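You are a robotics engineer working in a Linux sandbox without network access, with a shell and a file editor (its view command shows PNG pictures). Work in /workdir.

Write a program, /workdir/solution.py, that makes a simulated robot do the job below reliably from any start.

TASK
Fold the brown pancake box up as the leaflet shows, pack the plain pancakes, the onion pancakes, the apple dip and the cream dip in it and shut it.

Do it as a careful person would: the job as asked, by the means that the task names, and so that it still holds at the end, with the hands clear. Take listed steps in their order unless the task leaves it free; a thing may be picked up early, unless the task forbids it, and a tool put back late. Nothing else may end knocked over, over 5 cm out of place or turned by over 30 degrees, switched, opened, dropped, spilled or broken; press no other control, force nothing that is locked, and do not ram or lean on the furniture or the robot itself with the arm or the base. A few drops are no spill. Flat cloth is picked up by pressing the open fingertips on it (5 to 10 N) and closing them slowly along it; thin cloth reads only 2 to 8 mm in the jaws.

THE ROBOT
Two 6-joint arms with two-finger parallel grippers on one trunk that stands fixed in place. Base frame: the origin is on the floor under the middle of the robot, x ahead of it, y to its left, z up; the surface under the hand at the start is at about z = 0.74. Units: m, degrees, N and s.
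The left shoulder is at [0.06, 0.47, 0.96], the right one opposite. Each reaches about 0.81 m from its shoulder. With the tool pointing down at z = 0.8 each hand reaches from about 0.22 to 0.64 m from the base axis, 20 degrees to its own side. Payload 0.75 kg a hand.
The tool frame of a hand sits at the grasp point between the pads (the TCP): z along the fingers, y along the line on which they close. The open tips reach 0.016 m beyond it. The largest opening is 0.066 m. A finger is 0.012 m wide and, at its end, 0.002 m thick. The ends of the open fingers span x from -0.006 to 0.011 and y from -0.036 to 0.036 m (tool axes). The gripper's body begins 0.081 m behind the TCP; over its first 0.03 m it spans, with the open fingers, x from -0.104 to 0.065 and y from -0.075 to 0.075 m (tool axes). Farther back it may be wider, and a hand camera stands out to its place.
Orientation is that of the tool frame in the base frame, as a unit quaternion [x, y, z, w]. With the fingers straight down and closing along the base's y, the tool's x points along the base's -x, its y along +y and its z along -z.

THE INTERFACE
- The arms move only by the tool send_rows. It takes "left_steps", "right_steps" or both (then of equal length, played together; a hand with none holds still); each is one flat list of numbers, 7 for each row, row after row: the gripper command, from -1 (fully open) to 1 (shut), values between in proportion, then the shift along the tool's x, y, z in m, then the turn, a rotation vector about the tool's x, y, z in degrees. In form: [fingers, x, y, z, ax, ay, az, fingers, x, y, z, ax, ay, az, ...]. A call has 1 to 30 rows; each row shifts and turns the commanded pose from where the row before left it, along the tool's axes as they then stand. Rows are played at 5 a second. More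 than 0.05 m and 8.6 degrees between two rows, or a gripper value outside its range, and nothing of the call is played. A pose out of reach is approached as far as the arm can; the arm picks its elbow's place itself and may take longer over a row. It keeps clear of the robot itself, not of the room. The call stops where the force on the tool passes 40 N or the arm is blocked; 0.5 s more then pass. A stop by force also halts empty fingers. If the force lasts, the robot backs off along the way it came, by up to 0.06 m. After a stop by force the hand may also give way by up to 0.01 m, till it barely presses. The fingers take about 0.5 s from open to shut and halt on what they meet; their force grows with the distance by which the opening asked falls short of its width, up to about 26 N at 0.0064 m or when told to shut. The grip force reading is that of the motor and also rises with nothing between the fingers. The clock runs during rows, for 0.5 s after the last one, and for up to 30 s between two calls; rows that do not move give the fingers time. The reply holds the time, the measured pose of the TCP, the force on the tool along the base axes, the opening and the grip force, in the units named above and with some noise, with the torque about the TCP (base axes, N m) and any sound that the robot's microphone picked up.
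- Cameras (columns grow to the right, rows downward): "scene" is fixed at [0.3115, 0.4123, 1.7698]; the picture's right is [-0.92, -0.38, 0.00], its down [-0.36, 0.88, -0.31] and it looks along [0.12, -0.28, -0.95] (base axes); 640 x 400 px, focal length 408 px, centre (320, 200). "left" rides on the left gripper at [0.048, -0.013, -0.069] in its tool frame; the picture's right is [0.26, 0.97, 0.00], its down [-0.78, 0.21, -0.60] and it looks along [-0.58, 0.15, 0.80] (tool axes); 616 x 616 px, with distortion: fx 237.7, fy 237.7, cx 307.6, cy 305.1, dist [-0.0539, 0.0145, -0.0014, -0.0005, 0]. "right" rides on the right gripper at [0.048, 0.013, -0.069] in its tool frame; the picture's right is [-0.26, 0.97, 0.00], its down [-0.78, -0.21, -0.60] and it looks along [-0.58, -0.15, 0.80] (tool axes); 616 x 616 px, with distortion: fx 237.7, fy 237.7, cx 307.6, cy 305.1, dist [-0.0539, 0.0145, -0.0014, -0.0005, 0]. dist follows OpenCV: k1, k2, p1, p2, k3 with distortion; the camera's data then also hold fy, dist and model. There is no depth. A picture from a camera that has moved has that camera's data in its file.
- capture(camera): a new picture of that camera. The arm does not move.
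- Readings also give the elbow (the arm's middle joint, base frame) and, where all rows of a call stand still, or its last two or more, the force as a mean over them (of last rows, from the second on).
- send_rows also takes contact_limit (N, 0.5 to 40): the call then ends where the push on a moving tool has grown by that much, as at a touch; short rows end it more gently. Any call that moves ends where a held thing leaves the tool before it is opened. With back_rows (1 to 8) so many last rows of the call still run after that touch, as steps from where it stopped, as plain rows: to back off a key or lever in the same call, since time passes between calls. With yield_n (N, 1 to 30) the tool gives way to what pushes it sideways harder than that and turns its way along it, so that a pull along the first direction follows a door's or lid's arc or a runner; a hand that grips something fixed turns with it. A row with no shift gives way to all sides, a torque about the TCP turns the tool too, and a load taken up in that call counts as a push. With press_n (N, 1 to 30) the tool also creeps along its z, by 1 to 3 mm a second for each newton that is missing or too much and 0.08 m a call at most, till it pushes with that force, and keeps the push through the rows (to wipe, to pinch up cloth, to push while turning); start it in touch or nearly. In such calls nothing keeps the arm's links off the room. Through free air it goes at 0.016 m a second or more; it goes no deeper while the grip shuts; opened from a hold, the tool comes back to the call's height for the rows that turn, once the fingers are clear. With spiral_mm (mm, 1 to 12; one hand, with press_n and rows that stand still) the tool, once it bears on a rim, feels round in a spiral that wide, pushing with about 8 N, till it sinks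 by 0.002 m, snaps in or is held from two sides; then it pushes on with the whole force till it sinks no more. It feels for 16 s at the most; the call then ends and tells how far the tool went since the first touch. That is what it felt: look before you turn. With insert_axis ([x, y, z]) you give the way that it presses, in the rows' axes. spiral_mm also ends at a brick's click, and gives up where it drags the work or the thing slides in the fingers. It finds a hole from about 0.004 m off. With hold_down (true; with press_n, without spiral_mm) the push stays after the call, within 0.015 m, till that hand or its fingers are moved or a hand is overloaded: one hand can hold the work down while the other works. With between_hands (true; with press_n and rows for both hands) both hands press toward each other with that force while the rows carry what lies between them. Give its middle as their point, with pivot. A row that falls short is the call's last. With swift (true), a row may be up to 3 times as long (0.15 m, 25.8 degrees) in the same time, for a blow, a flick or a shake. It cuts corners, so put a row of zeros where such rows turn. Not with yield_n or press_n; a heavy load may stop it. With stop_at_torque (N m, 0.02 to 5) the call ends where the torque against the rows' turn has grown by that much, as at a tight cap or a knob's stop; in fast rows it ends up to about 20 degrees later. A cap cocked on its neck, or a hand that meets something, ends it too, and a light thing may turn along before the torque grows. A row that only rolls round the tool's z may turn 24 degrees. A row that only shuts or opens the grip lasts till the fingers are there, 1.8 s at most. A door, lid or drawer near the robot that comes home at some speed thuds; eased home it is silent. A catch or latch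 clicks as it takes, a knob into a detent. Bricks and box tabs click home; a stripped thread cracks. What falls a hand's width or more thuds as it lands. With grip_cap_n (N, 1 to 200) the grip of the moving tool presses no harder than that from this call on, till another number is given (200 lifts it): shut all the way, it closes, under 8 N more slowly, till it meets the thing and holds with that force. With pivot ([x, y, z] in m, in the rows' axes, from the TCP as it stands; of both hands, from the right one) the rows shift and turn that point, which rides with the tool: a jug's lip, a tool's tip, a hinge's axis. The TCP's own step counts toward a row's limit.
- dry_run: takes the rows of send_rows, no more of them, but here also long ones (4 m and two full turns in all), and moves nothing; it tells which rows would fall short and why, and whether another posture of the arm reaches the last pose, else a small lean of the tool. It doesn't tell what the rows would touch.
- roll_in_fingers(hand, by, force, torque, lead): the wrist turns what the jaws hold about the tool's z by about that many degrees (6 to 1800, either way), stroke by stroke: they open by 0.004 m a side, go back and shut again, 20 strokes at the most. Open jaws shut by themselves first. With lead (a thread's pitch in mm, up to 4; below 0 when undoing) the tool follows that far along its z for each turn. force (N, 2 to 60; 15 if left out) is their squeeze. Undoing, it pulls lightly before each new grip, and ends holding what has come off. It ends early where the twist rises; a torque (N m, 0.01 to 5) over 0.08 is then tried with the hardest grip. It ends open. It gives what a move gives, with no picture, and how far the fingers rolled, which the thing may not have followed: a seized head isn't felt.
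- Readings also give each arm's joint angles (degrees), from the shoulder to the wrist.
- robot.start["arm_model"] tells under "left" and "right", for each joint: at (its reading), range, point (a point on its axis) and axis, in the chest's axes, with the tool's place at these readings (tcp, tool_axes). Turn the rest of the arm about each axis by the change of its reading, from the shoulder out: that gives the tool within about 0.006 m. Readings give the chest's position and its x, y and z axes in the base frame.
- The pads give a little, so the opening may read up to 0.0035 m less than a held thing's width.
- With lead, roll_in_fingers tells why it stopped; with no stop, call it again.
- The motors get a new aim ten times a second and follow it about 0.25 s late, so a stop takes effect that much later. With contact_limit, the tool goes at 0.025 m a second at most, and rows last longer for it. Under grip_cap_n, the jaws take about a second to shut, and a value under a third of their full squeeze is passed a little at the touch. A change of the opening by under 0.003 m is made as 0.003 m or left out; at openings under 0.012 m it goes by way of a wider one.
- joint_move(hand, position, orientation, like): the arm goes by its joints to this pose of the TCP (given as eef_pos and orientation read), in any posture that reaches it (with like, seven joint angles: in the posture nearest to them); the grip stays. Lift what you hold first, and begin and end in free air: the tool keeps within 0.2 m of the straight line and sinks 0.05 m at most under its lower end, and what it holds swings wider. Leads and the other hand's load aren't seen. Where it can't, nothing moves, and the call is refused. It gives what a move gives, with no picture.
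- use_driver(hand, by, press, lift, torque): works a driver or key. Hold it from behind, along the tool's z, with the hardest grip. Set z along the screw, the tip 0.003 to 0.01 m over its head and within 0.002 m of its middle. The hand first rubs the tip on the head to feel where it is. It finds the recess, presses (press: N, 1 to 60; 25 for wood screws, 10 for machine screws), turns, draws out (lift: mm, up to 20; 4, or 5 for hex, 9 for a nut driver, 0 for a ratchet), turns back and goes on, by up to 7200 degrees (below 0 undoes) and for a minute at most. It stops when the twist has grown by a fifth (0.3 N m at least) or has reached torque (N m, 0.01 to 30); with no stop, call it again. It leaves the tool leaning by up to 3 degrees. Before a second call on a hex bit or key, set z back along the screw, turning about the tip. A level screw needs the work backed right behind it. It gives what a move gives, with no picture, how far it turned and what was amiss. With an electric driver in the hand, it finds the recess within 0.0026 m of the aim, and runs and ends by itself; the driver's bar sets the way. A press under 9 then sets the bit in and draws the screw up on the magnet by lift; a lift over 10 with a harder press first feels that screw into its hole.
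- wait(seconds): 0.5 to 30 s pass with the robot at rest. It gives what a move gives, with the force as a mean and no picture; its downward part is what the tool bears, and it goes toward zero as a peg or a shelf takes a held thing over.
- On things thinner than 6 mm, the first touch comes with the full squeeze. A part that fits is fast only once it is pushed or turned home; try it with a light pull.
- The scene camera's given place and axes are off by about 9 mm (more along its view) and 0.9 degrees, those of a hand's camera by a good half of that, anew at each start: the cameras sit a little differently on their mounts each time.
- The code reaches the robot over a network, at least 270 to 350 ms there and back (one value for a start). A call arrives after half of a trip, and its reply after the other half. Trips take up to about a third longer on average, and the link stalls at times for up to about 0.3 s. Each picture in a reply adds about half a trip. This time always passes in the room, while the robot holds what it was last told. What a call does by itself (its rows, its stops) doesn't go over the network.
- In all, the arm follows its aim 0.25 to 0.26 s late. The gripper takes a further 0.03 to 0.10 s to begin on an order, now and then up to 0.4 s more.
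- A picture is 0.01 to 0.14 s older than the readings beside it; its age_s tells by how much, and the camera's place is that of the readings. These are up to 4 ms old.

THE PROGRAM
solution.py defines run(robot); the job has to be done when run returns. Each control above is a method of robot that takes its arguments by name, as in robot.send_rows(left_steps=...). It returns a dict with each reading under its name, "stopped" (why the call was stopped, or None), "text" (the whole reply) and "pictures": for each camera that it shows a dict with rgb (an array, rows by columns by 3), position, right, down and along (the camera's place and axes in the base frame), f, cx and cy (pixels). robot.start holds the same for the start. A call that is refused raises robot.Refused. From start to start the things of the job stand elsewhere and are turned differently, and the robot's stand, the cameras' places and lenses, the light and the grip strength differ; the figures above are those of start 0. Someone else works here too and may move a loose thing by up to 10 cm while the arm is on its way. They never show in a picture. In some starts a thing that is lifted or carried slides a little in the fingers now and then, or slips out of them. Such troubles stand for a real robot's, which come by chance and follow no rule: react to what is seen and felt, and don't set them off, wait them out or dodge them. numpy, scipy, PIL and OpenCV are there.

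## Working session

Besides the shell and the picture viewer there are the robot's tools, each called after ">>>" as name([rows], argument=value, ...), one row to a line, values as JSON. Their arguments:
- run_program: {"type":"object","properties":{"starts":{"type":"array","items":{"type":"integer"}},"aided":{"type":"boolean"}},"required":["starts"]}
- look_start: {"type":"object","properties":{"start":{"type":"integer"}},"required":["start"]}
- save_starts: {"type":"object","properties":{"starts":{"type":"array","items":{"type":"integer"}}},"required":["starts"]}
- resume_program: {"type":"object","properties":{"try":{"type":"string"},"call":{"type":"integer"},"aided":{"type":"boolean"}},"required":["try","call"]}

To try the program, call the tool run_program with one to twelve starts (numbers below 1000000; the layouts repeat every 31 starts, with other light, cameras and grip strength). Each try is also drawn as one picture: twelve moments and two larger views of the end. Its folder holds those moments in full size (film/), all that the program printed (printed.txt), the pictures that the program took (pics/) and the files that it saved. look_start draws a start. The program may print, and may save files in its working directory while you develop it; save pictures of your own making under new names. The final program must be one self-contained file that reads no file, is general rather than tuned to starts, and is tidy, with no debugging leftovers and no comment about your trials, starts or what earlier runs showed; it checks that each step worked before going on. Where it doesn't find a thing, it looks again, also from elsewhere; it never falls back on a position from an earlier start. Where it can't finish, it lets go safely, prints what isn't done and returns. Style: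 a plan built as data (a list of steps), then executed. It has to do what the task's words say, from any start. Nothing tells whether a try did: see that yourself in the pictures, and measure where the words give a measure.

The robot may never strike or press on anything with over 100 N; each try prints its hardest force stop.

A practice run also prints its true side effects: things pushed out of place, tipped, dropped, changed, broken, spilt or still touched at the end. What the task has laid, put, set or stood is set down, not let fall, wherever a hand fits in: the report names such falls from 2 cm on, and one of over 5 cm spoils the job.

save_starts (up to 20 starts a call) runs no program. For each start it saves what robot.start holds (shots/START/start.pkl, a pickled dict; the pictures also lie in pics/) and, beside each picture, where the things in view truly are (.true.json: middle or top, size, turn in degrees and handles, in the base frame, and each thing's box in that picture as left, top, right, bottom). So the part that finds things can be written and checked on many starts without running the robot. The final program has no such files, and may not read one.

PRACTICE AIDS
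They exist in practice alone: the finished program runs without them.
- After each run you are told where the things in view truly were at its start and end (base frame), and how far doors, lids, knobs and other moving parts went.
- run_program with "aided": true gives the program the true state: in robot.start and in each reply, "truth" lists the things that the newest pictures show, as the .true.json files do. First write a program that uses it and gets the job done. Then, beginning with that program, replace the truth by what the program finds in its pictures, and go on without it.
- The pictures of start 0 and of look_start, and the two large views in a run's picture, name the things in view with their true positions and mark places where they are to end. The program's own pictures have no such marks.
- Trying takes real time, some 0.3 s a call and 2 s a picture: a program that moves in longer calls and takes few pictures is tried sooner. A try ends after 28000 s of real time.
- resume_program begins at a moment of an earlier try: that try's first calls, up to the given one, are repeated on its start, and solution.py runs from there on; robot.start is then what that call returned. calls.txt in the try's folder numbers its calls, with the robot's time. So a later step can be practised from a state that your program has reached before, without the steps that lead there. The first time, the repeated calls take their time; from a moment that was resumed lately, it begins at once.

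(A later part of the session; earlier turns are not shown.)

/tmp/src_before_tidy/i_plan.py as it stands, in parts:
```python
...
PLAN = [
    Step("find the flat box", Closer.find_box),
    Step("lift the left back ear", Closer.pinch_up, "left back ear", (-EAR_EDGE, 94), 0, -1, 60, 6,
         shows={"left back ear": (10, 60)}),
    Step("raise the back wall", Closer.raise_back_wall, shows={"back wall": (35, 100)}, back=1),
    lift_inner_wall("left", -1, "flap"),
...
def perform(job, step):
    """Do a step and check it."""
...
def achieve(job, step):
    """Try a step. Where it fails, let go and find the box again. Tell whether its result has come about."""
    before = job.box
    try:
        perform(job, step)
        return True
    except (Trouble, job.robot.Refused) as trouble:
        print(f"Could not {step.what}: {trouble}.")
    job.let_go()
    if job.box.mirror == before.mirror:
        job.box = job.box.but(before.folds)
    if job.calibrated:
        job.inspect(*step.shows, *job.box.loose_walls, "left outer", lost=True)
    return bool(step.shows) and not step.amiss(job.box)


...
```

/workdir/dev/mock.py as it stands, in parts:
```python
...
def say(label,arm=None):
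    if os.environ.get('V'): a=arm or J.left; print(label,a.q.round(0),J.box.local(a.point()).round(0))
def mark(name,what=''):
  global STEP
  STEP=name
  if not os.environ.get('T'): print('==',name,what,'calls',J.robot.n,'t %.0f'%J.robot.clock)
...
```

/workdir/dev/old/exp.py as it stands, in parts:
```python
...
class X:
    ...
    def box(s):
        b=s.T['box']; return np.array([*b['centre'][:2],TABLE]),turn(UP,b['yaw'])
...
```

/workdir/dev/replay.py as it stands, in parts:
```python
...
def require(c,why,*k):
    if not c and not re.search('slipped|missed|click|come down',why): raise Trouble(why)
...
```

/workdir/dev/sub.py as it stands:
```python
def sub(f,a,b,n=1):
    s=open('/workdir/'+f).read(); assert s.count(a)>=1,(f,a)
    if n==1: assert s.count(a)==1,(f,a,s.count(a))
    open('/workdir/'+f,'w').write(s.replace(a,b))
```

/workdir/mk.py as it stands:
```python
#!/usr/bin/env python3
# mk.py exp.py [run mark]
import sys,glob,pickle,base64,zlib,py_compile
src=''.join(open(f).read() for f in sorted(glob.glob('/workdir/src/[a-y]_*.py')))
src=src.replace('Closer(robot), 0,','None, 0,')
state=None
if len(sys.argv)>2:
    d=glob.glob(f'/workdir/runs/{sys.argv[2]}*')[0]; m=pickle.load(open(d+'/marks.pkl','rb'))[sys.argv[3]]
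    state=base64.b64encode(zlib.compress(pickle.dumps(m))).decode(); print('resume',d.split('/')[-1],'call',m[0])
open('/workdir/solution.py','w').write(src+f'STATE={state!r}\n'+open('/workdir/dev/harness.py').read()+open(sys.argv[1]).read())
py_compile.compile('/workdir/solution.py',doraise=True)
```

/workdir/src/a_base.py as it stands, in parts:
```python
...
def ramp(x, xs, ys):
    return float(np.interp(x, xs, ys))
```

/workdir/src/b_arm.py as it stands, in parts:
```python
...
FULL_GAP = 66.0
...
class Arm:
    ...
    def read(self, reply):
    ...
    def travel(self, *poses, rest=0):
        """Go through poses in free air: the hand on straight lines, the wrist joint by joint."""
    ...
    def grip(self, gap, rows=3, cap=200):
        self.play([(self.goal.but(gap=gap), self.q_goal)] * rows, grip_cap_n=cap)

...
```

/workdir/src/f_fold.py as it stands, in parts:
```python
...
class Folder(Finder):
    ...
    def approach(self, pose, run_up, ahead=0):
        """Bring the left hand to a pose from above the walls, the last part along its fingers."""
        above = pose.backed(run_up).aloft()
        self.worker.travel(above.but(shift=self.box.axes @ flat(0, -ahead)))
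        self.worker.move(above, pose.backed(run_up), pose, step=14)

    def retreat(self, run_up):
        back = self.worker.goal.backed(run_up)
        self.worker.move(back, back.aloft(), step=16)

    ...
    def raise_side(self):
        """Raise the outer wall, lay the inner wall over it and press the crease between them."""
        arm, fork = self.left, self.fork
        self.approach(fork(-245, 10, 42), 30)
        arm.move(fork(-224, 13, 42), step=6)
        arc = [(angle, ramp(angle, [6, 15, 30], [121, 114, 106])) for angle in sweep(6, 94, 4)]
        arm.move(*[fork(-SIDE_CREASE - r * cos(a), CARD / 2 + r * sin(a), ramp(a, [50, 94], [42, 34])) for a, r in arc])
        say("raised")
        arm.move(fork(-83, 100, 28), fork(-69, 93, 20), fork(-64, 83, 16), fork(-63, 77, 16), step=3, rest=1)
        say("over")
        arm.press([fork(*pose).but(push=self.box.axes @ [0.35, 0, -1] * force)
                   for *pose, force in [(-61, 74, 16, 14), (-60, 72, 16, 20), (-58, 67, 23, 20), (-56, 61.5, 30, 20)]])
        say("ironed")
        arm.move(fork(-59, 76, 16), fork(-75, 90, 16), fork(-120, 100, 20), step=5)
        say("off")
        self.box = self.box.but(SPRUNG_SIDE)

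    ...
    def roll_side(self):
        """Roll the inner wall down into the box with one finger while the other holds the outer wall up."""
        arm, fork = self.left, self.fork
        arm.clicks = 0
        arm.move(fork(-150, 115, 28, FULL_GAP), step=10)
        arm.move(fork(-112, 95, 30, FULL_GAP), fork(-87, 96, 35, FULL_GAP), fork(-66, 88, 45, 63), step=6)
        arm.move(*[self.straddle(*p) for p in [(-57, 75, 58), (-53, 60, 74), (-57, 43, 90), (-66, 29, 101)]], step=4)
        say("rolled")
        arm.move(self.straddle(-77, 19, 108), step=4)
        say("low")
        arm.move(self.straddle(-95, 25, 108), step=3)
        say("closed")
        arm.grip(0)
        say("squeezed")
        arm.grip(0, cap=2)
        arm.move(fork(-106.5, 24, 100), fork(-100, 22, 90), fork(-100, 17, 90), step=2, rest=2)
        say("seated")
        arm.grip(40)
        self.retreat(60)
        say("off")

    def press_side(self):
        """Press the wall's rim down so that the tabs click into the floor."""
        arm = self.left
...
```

```bash
cd /workdir; ls runs | tail -4; cat runs/077*/printed.txt | sed 's/lbe=90 lfe=90 liw=85 low=90 lwt=95//' | cut -c1-200 | head -30; for r in 068_start12 063_start18 062_start11 061_start1; do echo $r; grep -A16 "== [0-9']* raise the .* outer wall" runs/$r/printed.txt | grep "ironed\|off l(-1[12]\|rolled\|low l\|^==.*raise" | cut -c1-190; done
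```

```text
074_start26
074_start27
075_start28
077_start28
== 20 square the right back ear #294 t=805 d(-2,-1,-0) bw=89 fw=89  riw=23
#297 nipped l(-101,21,29) e(-0.6,1.5,-0.5) F(0,-5,5) op1.9 | d(-2,-1,-0) bw~89 fw~89  rbe=90 rfe=92
== 21 square the right front ear #300 t=819 d(-2,-1,-0) bw~89 fw=89  rfe=92 riw=23
#303 nipped l(-100,-19,29) e(0.0,0.5,-0.5) F(1,-4,5) op1.9 | d(-2,-1,-0) bw~89 fw~89  rbe=89 rfe=91
== 22 stand the long walls upright for the right end #306 t=831 d(-2,-1,-0) bw~89 fw=89  rfe=91 riw=23
== 23 raise the right outer wall #306 t=831 d(-2,-1,-0) bw~89 fw=89  rfe=91 riw=23
#310 raised l(-97,-19,108) e(-1.5,0.7,0.6) F(-3,6,4) op0.0 | d(-2,-1,-0) bw~89 fw~89  rfe=91 riw=45 row=72 rwt=10
#311 over l(-64,-20,81) e(-0.7,-0.4,3.6) F(-2,5,7) op0.0 | d(-2,-1,-0) bw~89 fw~89  rbe=90 rfe=91 riw=65 row=90 rwt=14
#312 press l(-60,-20,77) e(0.7,0.2,2.7) F(-4,5,22) op0.0 | d(-2,-1,-0) bw~89 fw~89  rbe=90 rfe=91 riw=43 row=90 rwt=44
#313 press l(-58,-20,73) e(2.3,0.2,0.5) F(-4,4,25) op0.0 | d(-2,-1,-0) bw~89 fw~89  rbe=90 rfe=91 riw=32 row=90 rwt=80
#314 press l(-57,-20,67) e(1.0,0.2,-0.3) F(-3,-6,12) op0.0 | d(-2,-1,-0) bw~89 fw~89  rbe=90 rfe=91 riw=32 row=90 rwt=87
#315 press l(-57,-20,61) e(-0.7,-0.1,-0.6) F(-3,-5,10) op0.0 | d(-2,-1,-0) bw~89 fw~89  rbe=90 rfe=91 riw=32 row=90 rwt=94
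#315 ironed l(-57,-20,61) e(-0.7,-0.1,-0.6) F(-3,-5,10) op0.0 | d(-2,-1,-0) bw~89 fw~89  rbe=90 rfe=91 riw=32 row=90 rwt=94
#316 off l(-121,-18,100) e(-0.6,2.3,0.2) F(1,-5,-8) op0.0 | d(-2,-1,-0) bw~89 fw~89  rfe=91 riw=33 row=39 rwt=51
== 24 roll the right inner wall down #316 t=861 d(-2,-1,-0) bw~89 fw~89  rfe=91 riw=33 row=39 rwt=51
#319 rolled l(-63,-17,30) e(2.9,3.3,0.9) F(-6,10,4) op44.7 | d(-2,-1,-0) bw~89 fw~89  rbe=89 rfe=91 riw=78 row=11 rwt=68
#320 low l(-74,-17,20) e(3.1,3.2,1.0) F(-6,10,4) op41.7 | d(-2,-1,-0) bw~89 fw~89  rbe=89 rfe=91 riw=81 rwt=69
#321 closed l(-95,-19,25) e(0.3,1.0,-0.0) F(9,-11,-6) op22.4 | d(-2,-1,-0) bw~89 fw~89  rbe=89 rfe=91 riw=53 row=13 rwt=50
#322 squeezed l(-94,-20,27) e(0.6,0.2,1.6) F(5,-7,-2) op7.7 | d(-2,-1,-0) bw~89 fw~89  rbe=89 rfe=88 riw=53 row=13 rwt=50
#324 seated l(-99,-19,23) e(1.3,1.2,5.6) F(-1,3,15) op2.6 | d(-2,-1,-0) bw~89 fw~91  rbe=89 rfe=93 riw=53 row=13 rwt=50
#326 off l(-100,-28,114) e(0.0,2.1,-1.5) F(2,-2,-6) op40.5 | d(-2,-1,-0) bw~89 fw=91  rfe=92 riw=51
== 25 press the right tabs home #326 t=887 d(-2,-1,-0) bw~89 fw=91  rfe=92 riw=51
#330 press l(-100,-12,58) e(-2.2,3.0,-5.6) F(-4,4,13) op44.5 | d(-2,-1,-0) bw~89 fw~91  rbe=89 rfe=92 riw=51 row=13 rwt=48
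#331 press l(-100,-12,58) e(-2.2,2.9,-5.6) F(-1,2,17) op44.4 | d(-2,-1,-0) bw~89 fw~91  rbe=89 rfe=92 riw=51 row=13 rwt=48
#332 press l(-100,-12,58) e(-2.3,2.9,-5.6) F(-3,5,18) op44.4 | d(-2,-1,-0) bw~89 fw~91  rbe=89 rfe=92 riw=51 row=13 rwt=48
#333 press l(-100,-12,58) e(-2.3,2.8,-5.7) F(-0,0,24) op44.2 | d(-2,-1,-0) bw~89 fw~91  rbe=89 rfe=92 riw=51 row=13 rwt=48
#334 press l(-100,-12,58) e(-2.3,2.8,-5.7) F(-3,5,24) op44.4 | d(-2,-1,-0) bw~89 fw~91  rbe=89 rfe=92 riw=51 row=13 rwt=48
#335 press l(-100,-12,58) e(-2.2,2.7,-5.8) F(1,0,29) op44.0 | d(-2,-1,-0) bw~89 fw~91  rbe=89 rfe=92 riw=51 row=13 rwt=48
TROUBLE the tabs did not click
== end  #337 t=908 d(-2,-1,-0) bw=89 fw=91  riw=51 rwt=48
068_start12
== 13 raise the left outer wall #189 t=513 d(3,8,0) bw~87 fw~87 lfe=89 liw=21 rbe=-18 rfe=-16
#198 ironed l(-58,-19,64) e(-2.4,1.2,2.7) F(-9,5,15) op0.0 | d(4,10,0) bw~85 fw=86 lbe=96 lfe=97 liw=27 low=91 lwt=86 rfe=-16
#199 off l(-120,-21,99) e(0.4,-1.0,-0.5) F(1,-2,-8) op0.0 | d(4,10,0) bw~85 fw~86 lbe=85 lfe=89 liw=32 low=51 lwt=48 rfe=-16
#202 rolled l(-64,-20,31) e(1.5,-0.4,2.0) F(-5,-6,4) op46.3 | d(4,10,0) bw~84 fw=86 lbe=89 lfe=89 liw=56 low=88 lwt=86 rfe=-16
#203 low l(-73,-20,21) e(3.6,-0.4,2.1) F(-4,-7,4) op40.6 | d(4,10,0) bw~85 fw=86 lbe=90 lfe=90 liw=66 low=89 lwt=90 rfe=-16
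== 23 raise the right outer wall #292 t=787 d(3,7,1) bw~89 fw=89 lbe=90 lfe=90 liw=85 low=90 lwt=95 rfe=90 riw=22
#301 ironed l(-57,-21,64) e(-1.2,-0.6,2.0) F(-6,-2,15) op0.0 | d(3,7,1) bw~89 fw~89 lbe=90 lfe=90 liw=85 low=90 lwt=95 rbe=90 rfe=90 riw=33 row=90 rwt=95
#302 off l(-120,-20,102) e(-0.2,-0.2,1.6) F(-1,-10,-9) op0.0 | d(3,7,1) bw~89 fw~89 lbe=90 lfe=90 liw=85 low=90 lwt=95 rfe=90 riw=33 row=51 rwt=51
#305 rolled l(-66,-19,30) e(0.1,1.0,1.2) F(-6,9,3) op44.5 | d(3,7,1) bw~89 fw~89 lbe=90 lfe=90 liw=85 low=90 lwt=95 rbe=90 rfe=90 riw=55 row=88 rwt=88
#306 low l(-75,-18,20) e(1.9,1.9,1.4) F(-7,9,2) op42.1 | d(3,7,1) bw~89 fw~89 lbe=90 lfe=90 liw=85 low=90 lwt=95 rbe=90 rfe=90 riw=59 row=89 rwt=98
063_start18
== 13 raise the left outer wall #205 t=566 d(-5,-7,0) bw~88 fw~89 lfe=87 liw=23 rbe=-22 rfe=-18
#211 ironed l(-57,-20,73) e(3.5,-0.1,0.8) F(0,-2,27) op0.0 | d(-4,-5,0) bw~88 fw=89 lbe=90 lfe=90 liw=33 low=90 lwt=81 rfe=-18
#212 off l(-117,-21,99) e(3.4,-0.7,-1.2) F(0,0,-7) op0.0 | d(-4,-5,0) bw~88 fw~89 lbe=86 lfe=87 liw=33 low=51 lwt=42 rfe=-18
#215 rolled l(-62,-21,30) e(3.8,-0.9,0.9) F(-5,-7,4) op46.4 | d(-4,-5,0) bw~88 fw=89 lbe=90 lfe=90 liw=56 low=90 lwt=82 rfe=-18
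#216 low l(-73,-20,19) e(3.8,0.2,0.1) F(-4,-5,4) op41.2 | d(-4,-5,0) bw~88 fw=89 lbe=90 lfe=90 liw=60 low=89 lwt=95 rfe=-18
== 23 raise the right outer wall #304 t=839 d(-5,-6,0) bw=90 fw=89 lbe=90 lfe=90 liw=85 low=90 lwt=95 rfe=90 riw=23
#310 ironed l(-60,-19,76) e(0.2,0.6,4.3) F(-1,5,30) op0.0 | d(-5,-6,0) bw~89 fw~89 lbe=90 lfe=90 liw=85 low=90 lwt=95 rbe=90 rfe=90 riw=44 row=90 rwt=48
#311 off l(-120,-19,99) e(0.2,0.7,-0.7) F(0,-9,-8) op0.0 | d(-5,-6,0) bw~89 fw~89 lbe=90 lfe=90 liw=85 low=90 lwt=95 rfe=90 riw=37 row=57 rwt=25
#314 rolled l(-65,-19,32) e(1.0,0.5,2.9) F(-6,8,3) op44.7 | d(-5,-6,0) bw~89 fw~89 lbe=90 lfe=90 liw=85 low=90 lwt=95 rbe=90 rfe=90 riw=88 row=88 rwt=53
#315 low l(-74,-18,21) e(2.9,1.8,1.8) F(-6,9,4) op39.7 | d(-5,-6,0) bw~89 fw~89 lbe=90 lfe=90 liw=85 low=90 lwt=95 rbe=90 rfe=90 riw=104 row=88 rwt=52
== 23' raise the right outer wall #354 t=959 d(-5,-4,-0) bw=90 fw=90 lbe=90 lfe=90 liw=85 low=90 lwt=95
#360 ironed l(-63,-19,71) e(-2.6,0.8,-0.5) F(-3,4,24) op0.0 | d(-5,-4,-0) bw~89 fw~89 lbe=90 lfe=90 liw=85 low=90 lwt=95 rbe=92 rfe=96 riw=86 row=50 rwt=35
#361 off l(-120,-20,100) e(0.2,0.2,-0.4) F(1,-7,-8) op0.0 | d(-5,-4,-0) bw~89 fw~89 lbe=90 lfe=90 liw=85 low=90 lwt=95 rfe=95 riw=70 row=48 rwt=33
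#364 rolled l(-65,-21,29) e(0.8,-1.0,0.4) F(-7,9,3) op45.2 | d(-5,-4,-0) bw~89 fw~89 lbe=90 lfe=90 liw=85 low=90 lwt=95 rbe=90 rfe=94 riw=98 row=88 rwt=44
#365 low l(-74,-19,20) e(2.7,1.3,0.5) F(-6,9,3) op41.2 | d(-5,-4,-0) bw~89 fw~89 lbe=90 lfe=90 liw=85 low=90 lwt=95 rbe=90 rfe=90 riw=110 row=88 rwt=46
== 23'' raise the right outer wall #403 t=1076 d(-5,-4,0) bw=90 fw=90 lbe=90 lfe=90 liw=85 low=90 lwt=95 rfe=95
#409 ironed l(-63,-18,71) e(-2.8,1.5,-0.6) F(-4,12,28) op0.0 | d(-5,-4,0) bw~90 fw~89 lbe=90 lfe=90 liw=86 low=90 lwt=94 rbe=91 rfe=96 riw=86 row=50 rwt=35
#410 off l(-119,-20,100) e(0.6,-0.4,-0.3) F(1,-8,-8) op0.0 | d(-5,-4,0) bw~90 fw~89 lbe=90 lfe=90 liw=86 low=90 lwt=94 rfe=95 riw=72 row=50 rwt=33
#413 rolled l(-67,-19,30) e(-0.6,0.6,1.1) F(-7,9,3) op44.1 | d(-5,-4,0) bw~90 fw~89 lbe=90 lfe=90 liw=86 low=90 lwt=94 rbe=90 rfe=92 riw=100 row=87 rwt=43
#414 low l(-76,-19,19) e(1.4,1.0,-0.1) F(-6,9,4) op41.2 | d(-5,-4,0) bw~90 fw~89 lbe=90 lfe=90 liw=86 low=90 lwt=94 rbe=90 rfe=90 riw=111 row=89 rwt=46
== 23''' raise the right outer wall #453 t=1196 d(-5,-4,0) bw=90 fw=90 lbe=90 lfe=90 liw=85 low=90 lwt=95
#459 ironed l(-63,-18,71) e(-2.8,2.3,-0.6) F(-6,11,27) op0.0 | d(-5,-4,0) bw~90 fw~89 lbe=90 lfe=90 liw=85 low=90 lwt=95 rbe=91 rfe=96 riw=85 row=50 rwt=36
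#460 off l(-118,-21,101) e(1.7,-1.2,0.7) F(0,-9,-8) op0.0 | d(-5,-4,0) bw~90 fw~89 lbe=90 lfe=90 liw=85 low=90 lwt=95 rfe=95 riw=73 row=50 rwt=34
#463 rolled l(-66,-20,30) e(-0.3,-0.2,1.2) F(-8,9,2) op44.7 | d(-5,-4,0) bw~90 fw~89 lbe=90 lfe=90 liw=85 low=90 lwt=95 rbe=89 rfe=93 riw=99 row=87 rwt=44
#464 low l(-74,-20,20) e(2.9,-0.5,1.1) F(-7,9,3) op42.3 | d(-5,-4,0) bw~90 fw~89 lbe=90 lfe=90 liw=85 low=90 lwt=95 rbe=90 rfe=90 riw=108 row=88 rwt=47
062_start11
== 13'' raise the left outer wall #263 t=708 d(-12,6,2) bw~88 fw~91 lfe=89 liw=20 rbe=-25 rfe=-28
#269 ironed l(-62,-18,74) e(-2.1,2.2,1.6) F(-0,-6,31) op0.0 | d(-12,9,1) bw~88 fw=91 lbe=96 lfe=96 liw=30 low=90 lwt=80 rfe=-28
#270 off l(-119,-21,99) e(0.5,-0.5,-1.3) F(2,-1,-7) op0.0 | d(-12,9,1) bw~88 fw~91 lbe=92 lfe=90 liw=30 low=51 lwt=42 rfe=-28
#273 rolled l(-64,-19,29) e(2.1,0.9,0.5) F(-3,-5,4) op46.2 | d(-12,9,1) bw~88 fw=91 lbe=92 lfe=90 liw=52 low=88 lwt=89 rfe=-28
#274 low l(-74,-19,20) e(3.1,0.9,0.8) F(-2,-5,4) op40.6 | d(-12,9,1) bw~88 fw=91 lbe=90 lfe=90 liw=58 low=89 lwt=98 rfe=-28
== 23'' raise the right outer wall #362 t=973 d(-12,6,1) bw=89 fw=88 lbe=90 lfe=90 liw=85 low=90 lwt=95 rfe=90 riw=22
#368 ironed l(-60,-21,74) e(0.0,-1.5,2.1) F(-1,3,29) op0.0 | d(-12,6,1) bw~89 fw~88 lbe=90 lfe=90 liw=85 low=90 lwt=95 rbe=90 rfe=90 riw=33 row=90 rwt=81
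#369 off l(-119,-18,98) e(0.6,1.7,-1.9) F(1,-7,-10) op0.0 | d(-12,6,1) bw~89 fw~88 lbe=90 lfe=90 liw=85 low=90 lwt=95 rbe=86 rfe=90 riw=33 row=50 rwt=42
#372 rolled l(-66,-19,30) e(0.4,0.5,0.9) F(-6,8,5) op45.1 | d(-12,6,1) bw~89 fw~88 lbe=90 lfe=90 liw=85 low=90 lwt=95 rbe=89 rfe=90 riw=59 row=88 rwt=84
#373 low l(-74,-19,19) e(2.8,0.9,-0.3) F(-5,8,4) op41.5 | d(-12,6,1) bw~89 fw~88 lbe=90 lfe=90 liw=85 low=90 lwt=95 rbe=90 rfe=90 riw=61 row=89 rwt=95
061_start1
== 13 raise the left outer wall #195 t=525 d(-4,3,0) bw~89 fw~92 lbe=84 lfe=82 liw=22 rbe=-37 rfe=-34
#201 ironed l(-57,-20,73) e(2.6,0.3,1.4) F(-0,-2,29) op0.0 | d(-4,4,0) bw=88 fw=88 lbe=90 lfe=90 liw=34 low=90 lwt=81
#202 off l(-117,-22,99) e(2.7,-2.0,-1.3) F(1,-1,-8) op0.0 | d(-4,4,0) bw~88 fw~88 lbe=85 lfe=85 liw=34 low=51 lwt=42 rbe=-37 rfe=-34
#205 rolled l(-64,-20,30) e(1.8,-0.2,1.3) F(-5,-8,3) op44.5 | d(-4,4,0) bw=86 fw=86 lbe=90 lfe=90 liw=58 low=90 lwt=80 rfe=-34
#206 low l(-75,-20,20) e(2.1,0.0,1.3) F(-4,-6,4) op39.4 | d(-4,4,0) bw=86 fw=86 lbe=90 lfe=90 liw=63 low=90 lwt=92 rfe=-34
== 23' raise the right outer wall #314 t=838 d(-4,2,-0) bw=89 fw=89 lbe=90 lfe=90 liw=85 low=90 lwt=94 rfe=90 riw=24
#320 ironed l(-60,-20,72) e(-0.0,0.2,0.4) F(-0,6,27) op0.0 | d(-4,2,-0) bw~89 fw=89 lbe=90 lfe=90 liw=85 low=90 lwt=94 rbe=90 rfe=90 riw=34 row=90 rwt=82
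#321 off l(-119,-20,99) e(1.1,0.4,-0.9) F(-0,-10,-9) op0.0 | d(-4,2,-0) bw~89 fw~89 lbe=90 lfe=90 liw=85 low=90 lwt=94 rbe=90 rfe=90 riw=33 row=50 rwt=42
#324 rolled l(-64,-19,30) e(1.7,0.9,1.2) F(-6,9,4) op45.2 | d(-4,2,-0) bw~89 fw=89 lbe=90 lfe=90 liw=85 low=90 lwt=94 rbe=90 rfe=90 riw=58 row=90 rwt=82
#325 low l(-75,-19,20) e(1.7,1.0,1.1) F(-7,8,3) op39.4 | d(-4,2,-0) bw~89 fw=89 lbe=90 lfe=90 liw=85 low=90 lwt=94 rbe=90 rfe=90 riw=62 row=89 rwt=94
== 23'' raise the right outer wall #344 t=912 d(-6,4,-0) bw~89 fw~89 lwt=94 rbe=88 rfe=88 riw=56 row=52 rwt=50
#353 ironed l(-63,-18,71) e(-3.1,1.8,-0.6) F(-3,9,26) op0.0 | d(-6,5,-0) bw~89 fw~89 lbe=90 lfe=90 liw=85 low=90 lwt=95 rbe=92 rfe=92 riw=72 row=52 rwt=48
#354 off l(-120,-20,100) e(0.3,0.4,-0.5) F(1,-10,-9) op0.0 | d(-6,5,-0) bw~89 fw~89 lbe=90 lfe=90 liw=86 low=90 lwt=95 rfe=90 riw=56 row=50 rwt=50
#357 rolled l(-67,-20,30) e(-0.6,-0.4,1.4) F(-7,10,3) op44.9 | d(-6,5,-0) bw~89 fw~89 lbe=90 lfe=90 liw=86 low=90 lwt=95 rbe=90 rfe=90 riw=73 row=90 rwt=67
#358 low l(-78,-20,20) e(-0.9,0.2,1.0) F(-9,10,4) op41.3 | d(-6,5,-0) bw~89 fw~89 lbe=90 lfe=90 liw=86 low=90 lwt=95 rbe=90 rfe=90 riw=82 row=89 rwt=74
== 23''' raise the right outer wall #377 t=996 d(-6,4,-1) bw~89 fw~89 lwt=93 rbe=88 rfe=88 riw=59 row=52 rwt=50
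#386 ironed l(-63,-18,71) e(-2.6,1.6,-0.6) F(-4,7,27) op0.0 | d(-6,5,-1) bw~89 fw~89 lbe=90 lfe=90 liw=86 low=90 lwt=95 rbe=91 rfe=91 riw=71 row=52 rwt=49
#387 off l(-120,-20,100) e(0.1,0.2,-0.2) F(1,-9,-9) op0.0 | d(-6,5,-1) bw~89 fw~89 lbe=90 lfe=90 liw=86 low=90 lwt=95 rfe=90 riw=59 row=51 rwt=50
#390 rolled l(-66,-20,30) e(-0.5,-0.0,1.2) F(-7,11,4) op45.2 | d(-6,5,-1) bw~89 fw~89 lbe=90 lfe=90 liw=86 low=90 lwt=95 rbe=90 rfe=90 riw=74 row=90 rwt=66
#391 low l(-77,-20,20) e(-0.3,-0.2,0.8) F(-8,10,4) op41.3 | d(-6,5,-1) bw~89 fw~89 lbe=90 lfe=90 liw=86 low=90 lwt=95 rbe=90 rfe=90 riw=84 row=89 rwt=72
== 23'''' raise the right outer wall #410 t=1079 d(-7,5,-1) bw~89 fw~89 lwt=93 rbe=88 rfe=88 riw=60 row=52 rwt=50
#419 ironed l(-63,-18,72) e(-2.7,2.5,-0.4) F(-3,8,28) op0.0 | d(-7,5,-1) bw~89 fw~89 lbe=90 lfe=90 liw=86 low=90 lwt=95 rbe=90 rfe=90 riw=67 row=52 rwt=52
#420 off l(-120,-20,100) e(-0.2,-0.4,-0.4) F(0,-10,-9) op0.0 | d(-7,5,-1) bw~89 fw~89 lbe=90 lfe=90 liw=86 low=90 lwt=94 rfe=90 riw=60 row=52 rwt=50
#423 rolled l(-67,-21,29) e(-0.8,-0.7,0.4) F(-7,10,3) op45.2 | d(-7,5,-1) bw~89 fw~89 lbe=90 lfe=90 liw=86 low=90 lwt=94 rbe=90 rfe=90 riw=75 row=90 rwt=65
#424 low l(-78,-20,20) e(-0.6,-0.5,1.1) F(-7,11,4) op39.4 | d(-7,5,-1) bw~89 fw~89 lbe=90 lfe=90 liw=86 low=90 lwt=94 rbe=90 rfe=90 riw=84 row=90 rwt=72
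```

```bash
cd /workdir && cp -r src dev/src_ctx13 && python3 - <<'E'
exec(open('/workdir/dev/sub.py').read())
sub('src/f_fold.py','''        arm, fork = self.left, self.fork
        self.approach(fork(-245, 10, 42), 30)''','''        arm, fork = self.left, self.fork
        if self.box.folds["left rim"] > 30:
            return
        self.approach(fork(-245, 10, 42), 30)''')
sub('src/f_fold.py','''"""Raise the outer wall, lay the inner wall over it and press the crease between them."""''','''"""Raise the outer wall, lay the inner wall over it and press the crease between them, unless that is done."""''')
sub('src/f_fold.py','''        arm.move(fork(-59, 76, 16), fork(-75, 90, 16), fork(-120, 100, 20), step=5)
''','''        arm.move(fork(-59, 76, 16), fork(-75, 84, 16), fork(-125, 88, 20), fork(-165, 90, 26), step=5)
''')
sub('src/f_fold.py','''        arm.move(fork(-150, 115, 28, FULL_GAP), step=10)
        arm.move(fork(-112, 95, 30, FULL_GAP), fork(-87, 96, 35, FULL_GAP), fork(-66, 88, 45, 63), step=6)
''','''        height = ramp(self.box.folds["left outer"], [15, 45], [66, 78])
        arm.travel(fork(-175, 115, 33, FULL_GAP))
        arm.move(fork(-175, height, 33, FULL_GAP), step=10)
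        say("before")
        arm.move(fork(-130, height, 33, FULL_GAP), fork(-108, height + 4, 33, FULL_GAP), step=6)
        say("entered")
        arm.move(fork(-87, 90, 35, FULL_GAP), fork(-66, 88, 45, 63), step=6)
        say("upright")
''')
sub('src/f_fold.py','''        say("seated")
        arm.grip(40)
        self.retreat(60)
        say("off")
''','''        say("seated")
        held = arm.opening
        arm.grip(40)
        self.retreat(60)
        say("off")
        require(held > 5.5, "the double wall was not between the fingers")
''')
sub('src/i_plan.py','''*job.box.loose_walls, "left outer", lost=True)''','''*job.box.loose_walls, "left outer", "left inner", lost=True)''')
E
grep -h "seated" runs/06*/printed.txt runs/07*/printed.txt | grep -o "op[0-9.]*" | sort | uniq -c | tr '\n' ' '
cat > ex/side.py <<'E'
HIDE+=['ear']
def old_raise(j):
    arm, fork = j.left, j.fork
    _m=arm.move
    def move(*p,**k):
        if len(p)==4 and k=={'step':5}: p=(fork(-59, 76, 16), fork(-75, 90, 16), fork(-120, 100, 20),fork(-165, 100, 26))
        _m(*p,**k)
    arm.move=move; j.raise_side(); del arm.move
def main(j):
    for i in range(j.next,26):
        j.next=i; mark(str(i),PLAN[i].what)
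        if i==23: old_raise(j)
        else: perform(j,PLAN[i])
E
cat > /tmp/sidechk.py <<'E'
def main(j):
    for i in range(1,27): mark(str(i)); perform(j,PLAN[i])
E
time python3 dev/mock.py /tmp/sidechk.py 9 2>&1 | grep "roll_side\|raise_side\|TROUBLE\|MOCK" | cut -c1-220; ./mk.py ex/side.py 075_start28 20
```

```text
      1 op2.6       1 op8.4       1 op8.5       2 op8.6       3 op8.7       1 op8.8       1 op8.9       1 op9.0       2 op9.2       4 op9.3       1 op9.4       1 op9.5       1 op9.6       2 op9.7       2 op9.9   ! 13 l raise_side:278/press:265 left front ear:7(finger@2/4)
  ! 13 l raise_side:278/press:265 left front ear:4(finger@1/3)
  ! 13 l raise_side:278/press:265 left front ear:4(finger@3/5)
  ! 13 l raise_side:278/press:265 left front ear:4(finger@3/5)
  ! 13 l perform:78/raise_side:281 left front ear:5(finger@0/29)
  ! 14 l perform:78/roll_side:300 left inner:4(finger@7/8) left rim:7(finger@7/8)
  ! 14 l perform:78/roll_side:302 left rim:7(finger@0/17) left inner:0(finger@2/17)
  ! 14 l perform:78/roll_side:304 left inner:0(finger@0/4)
  ! 14 l perform:78/roll_side:306 left inner:0(finger@0/4)
  ! 14 l perform:78/roll_side:308 left front ear:6(finger@0/3) left inner:0(finger@0/3)
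  ! 14 l perform:78/roll_side:310 left front ear:6(finger@0/3) left inner:0(finger@0/3)
  ! 14 l perform:78/roll_side:311 left front ear:1(finger@8/12) left inner:0(finger@0/12)
  ! 14 l perform:78/roll_side:314 left outer:7(finger@0/3) left rim:4(finger@0/3) left inner:0(finger@0/3)
  ! 14 l roll_side:315/retreat:55 left inner:0(finger@0/7)
TROUBLE the double wall was not between the fingers ['perform:78', 'roll_side:317', 'require:8']
resume 075_start28 call 294
real	0m52.171s
user	0m50.247s
sys	0m1.344s
```

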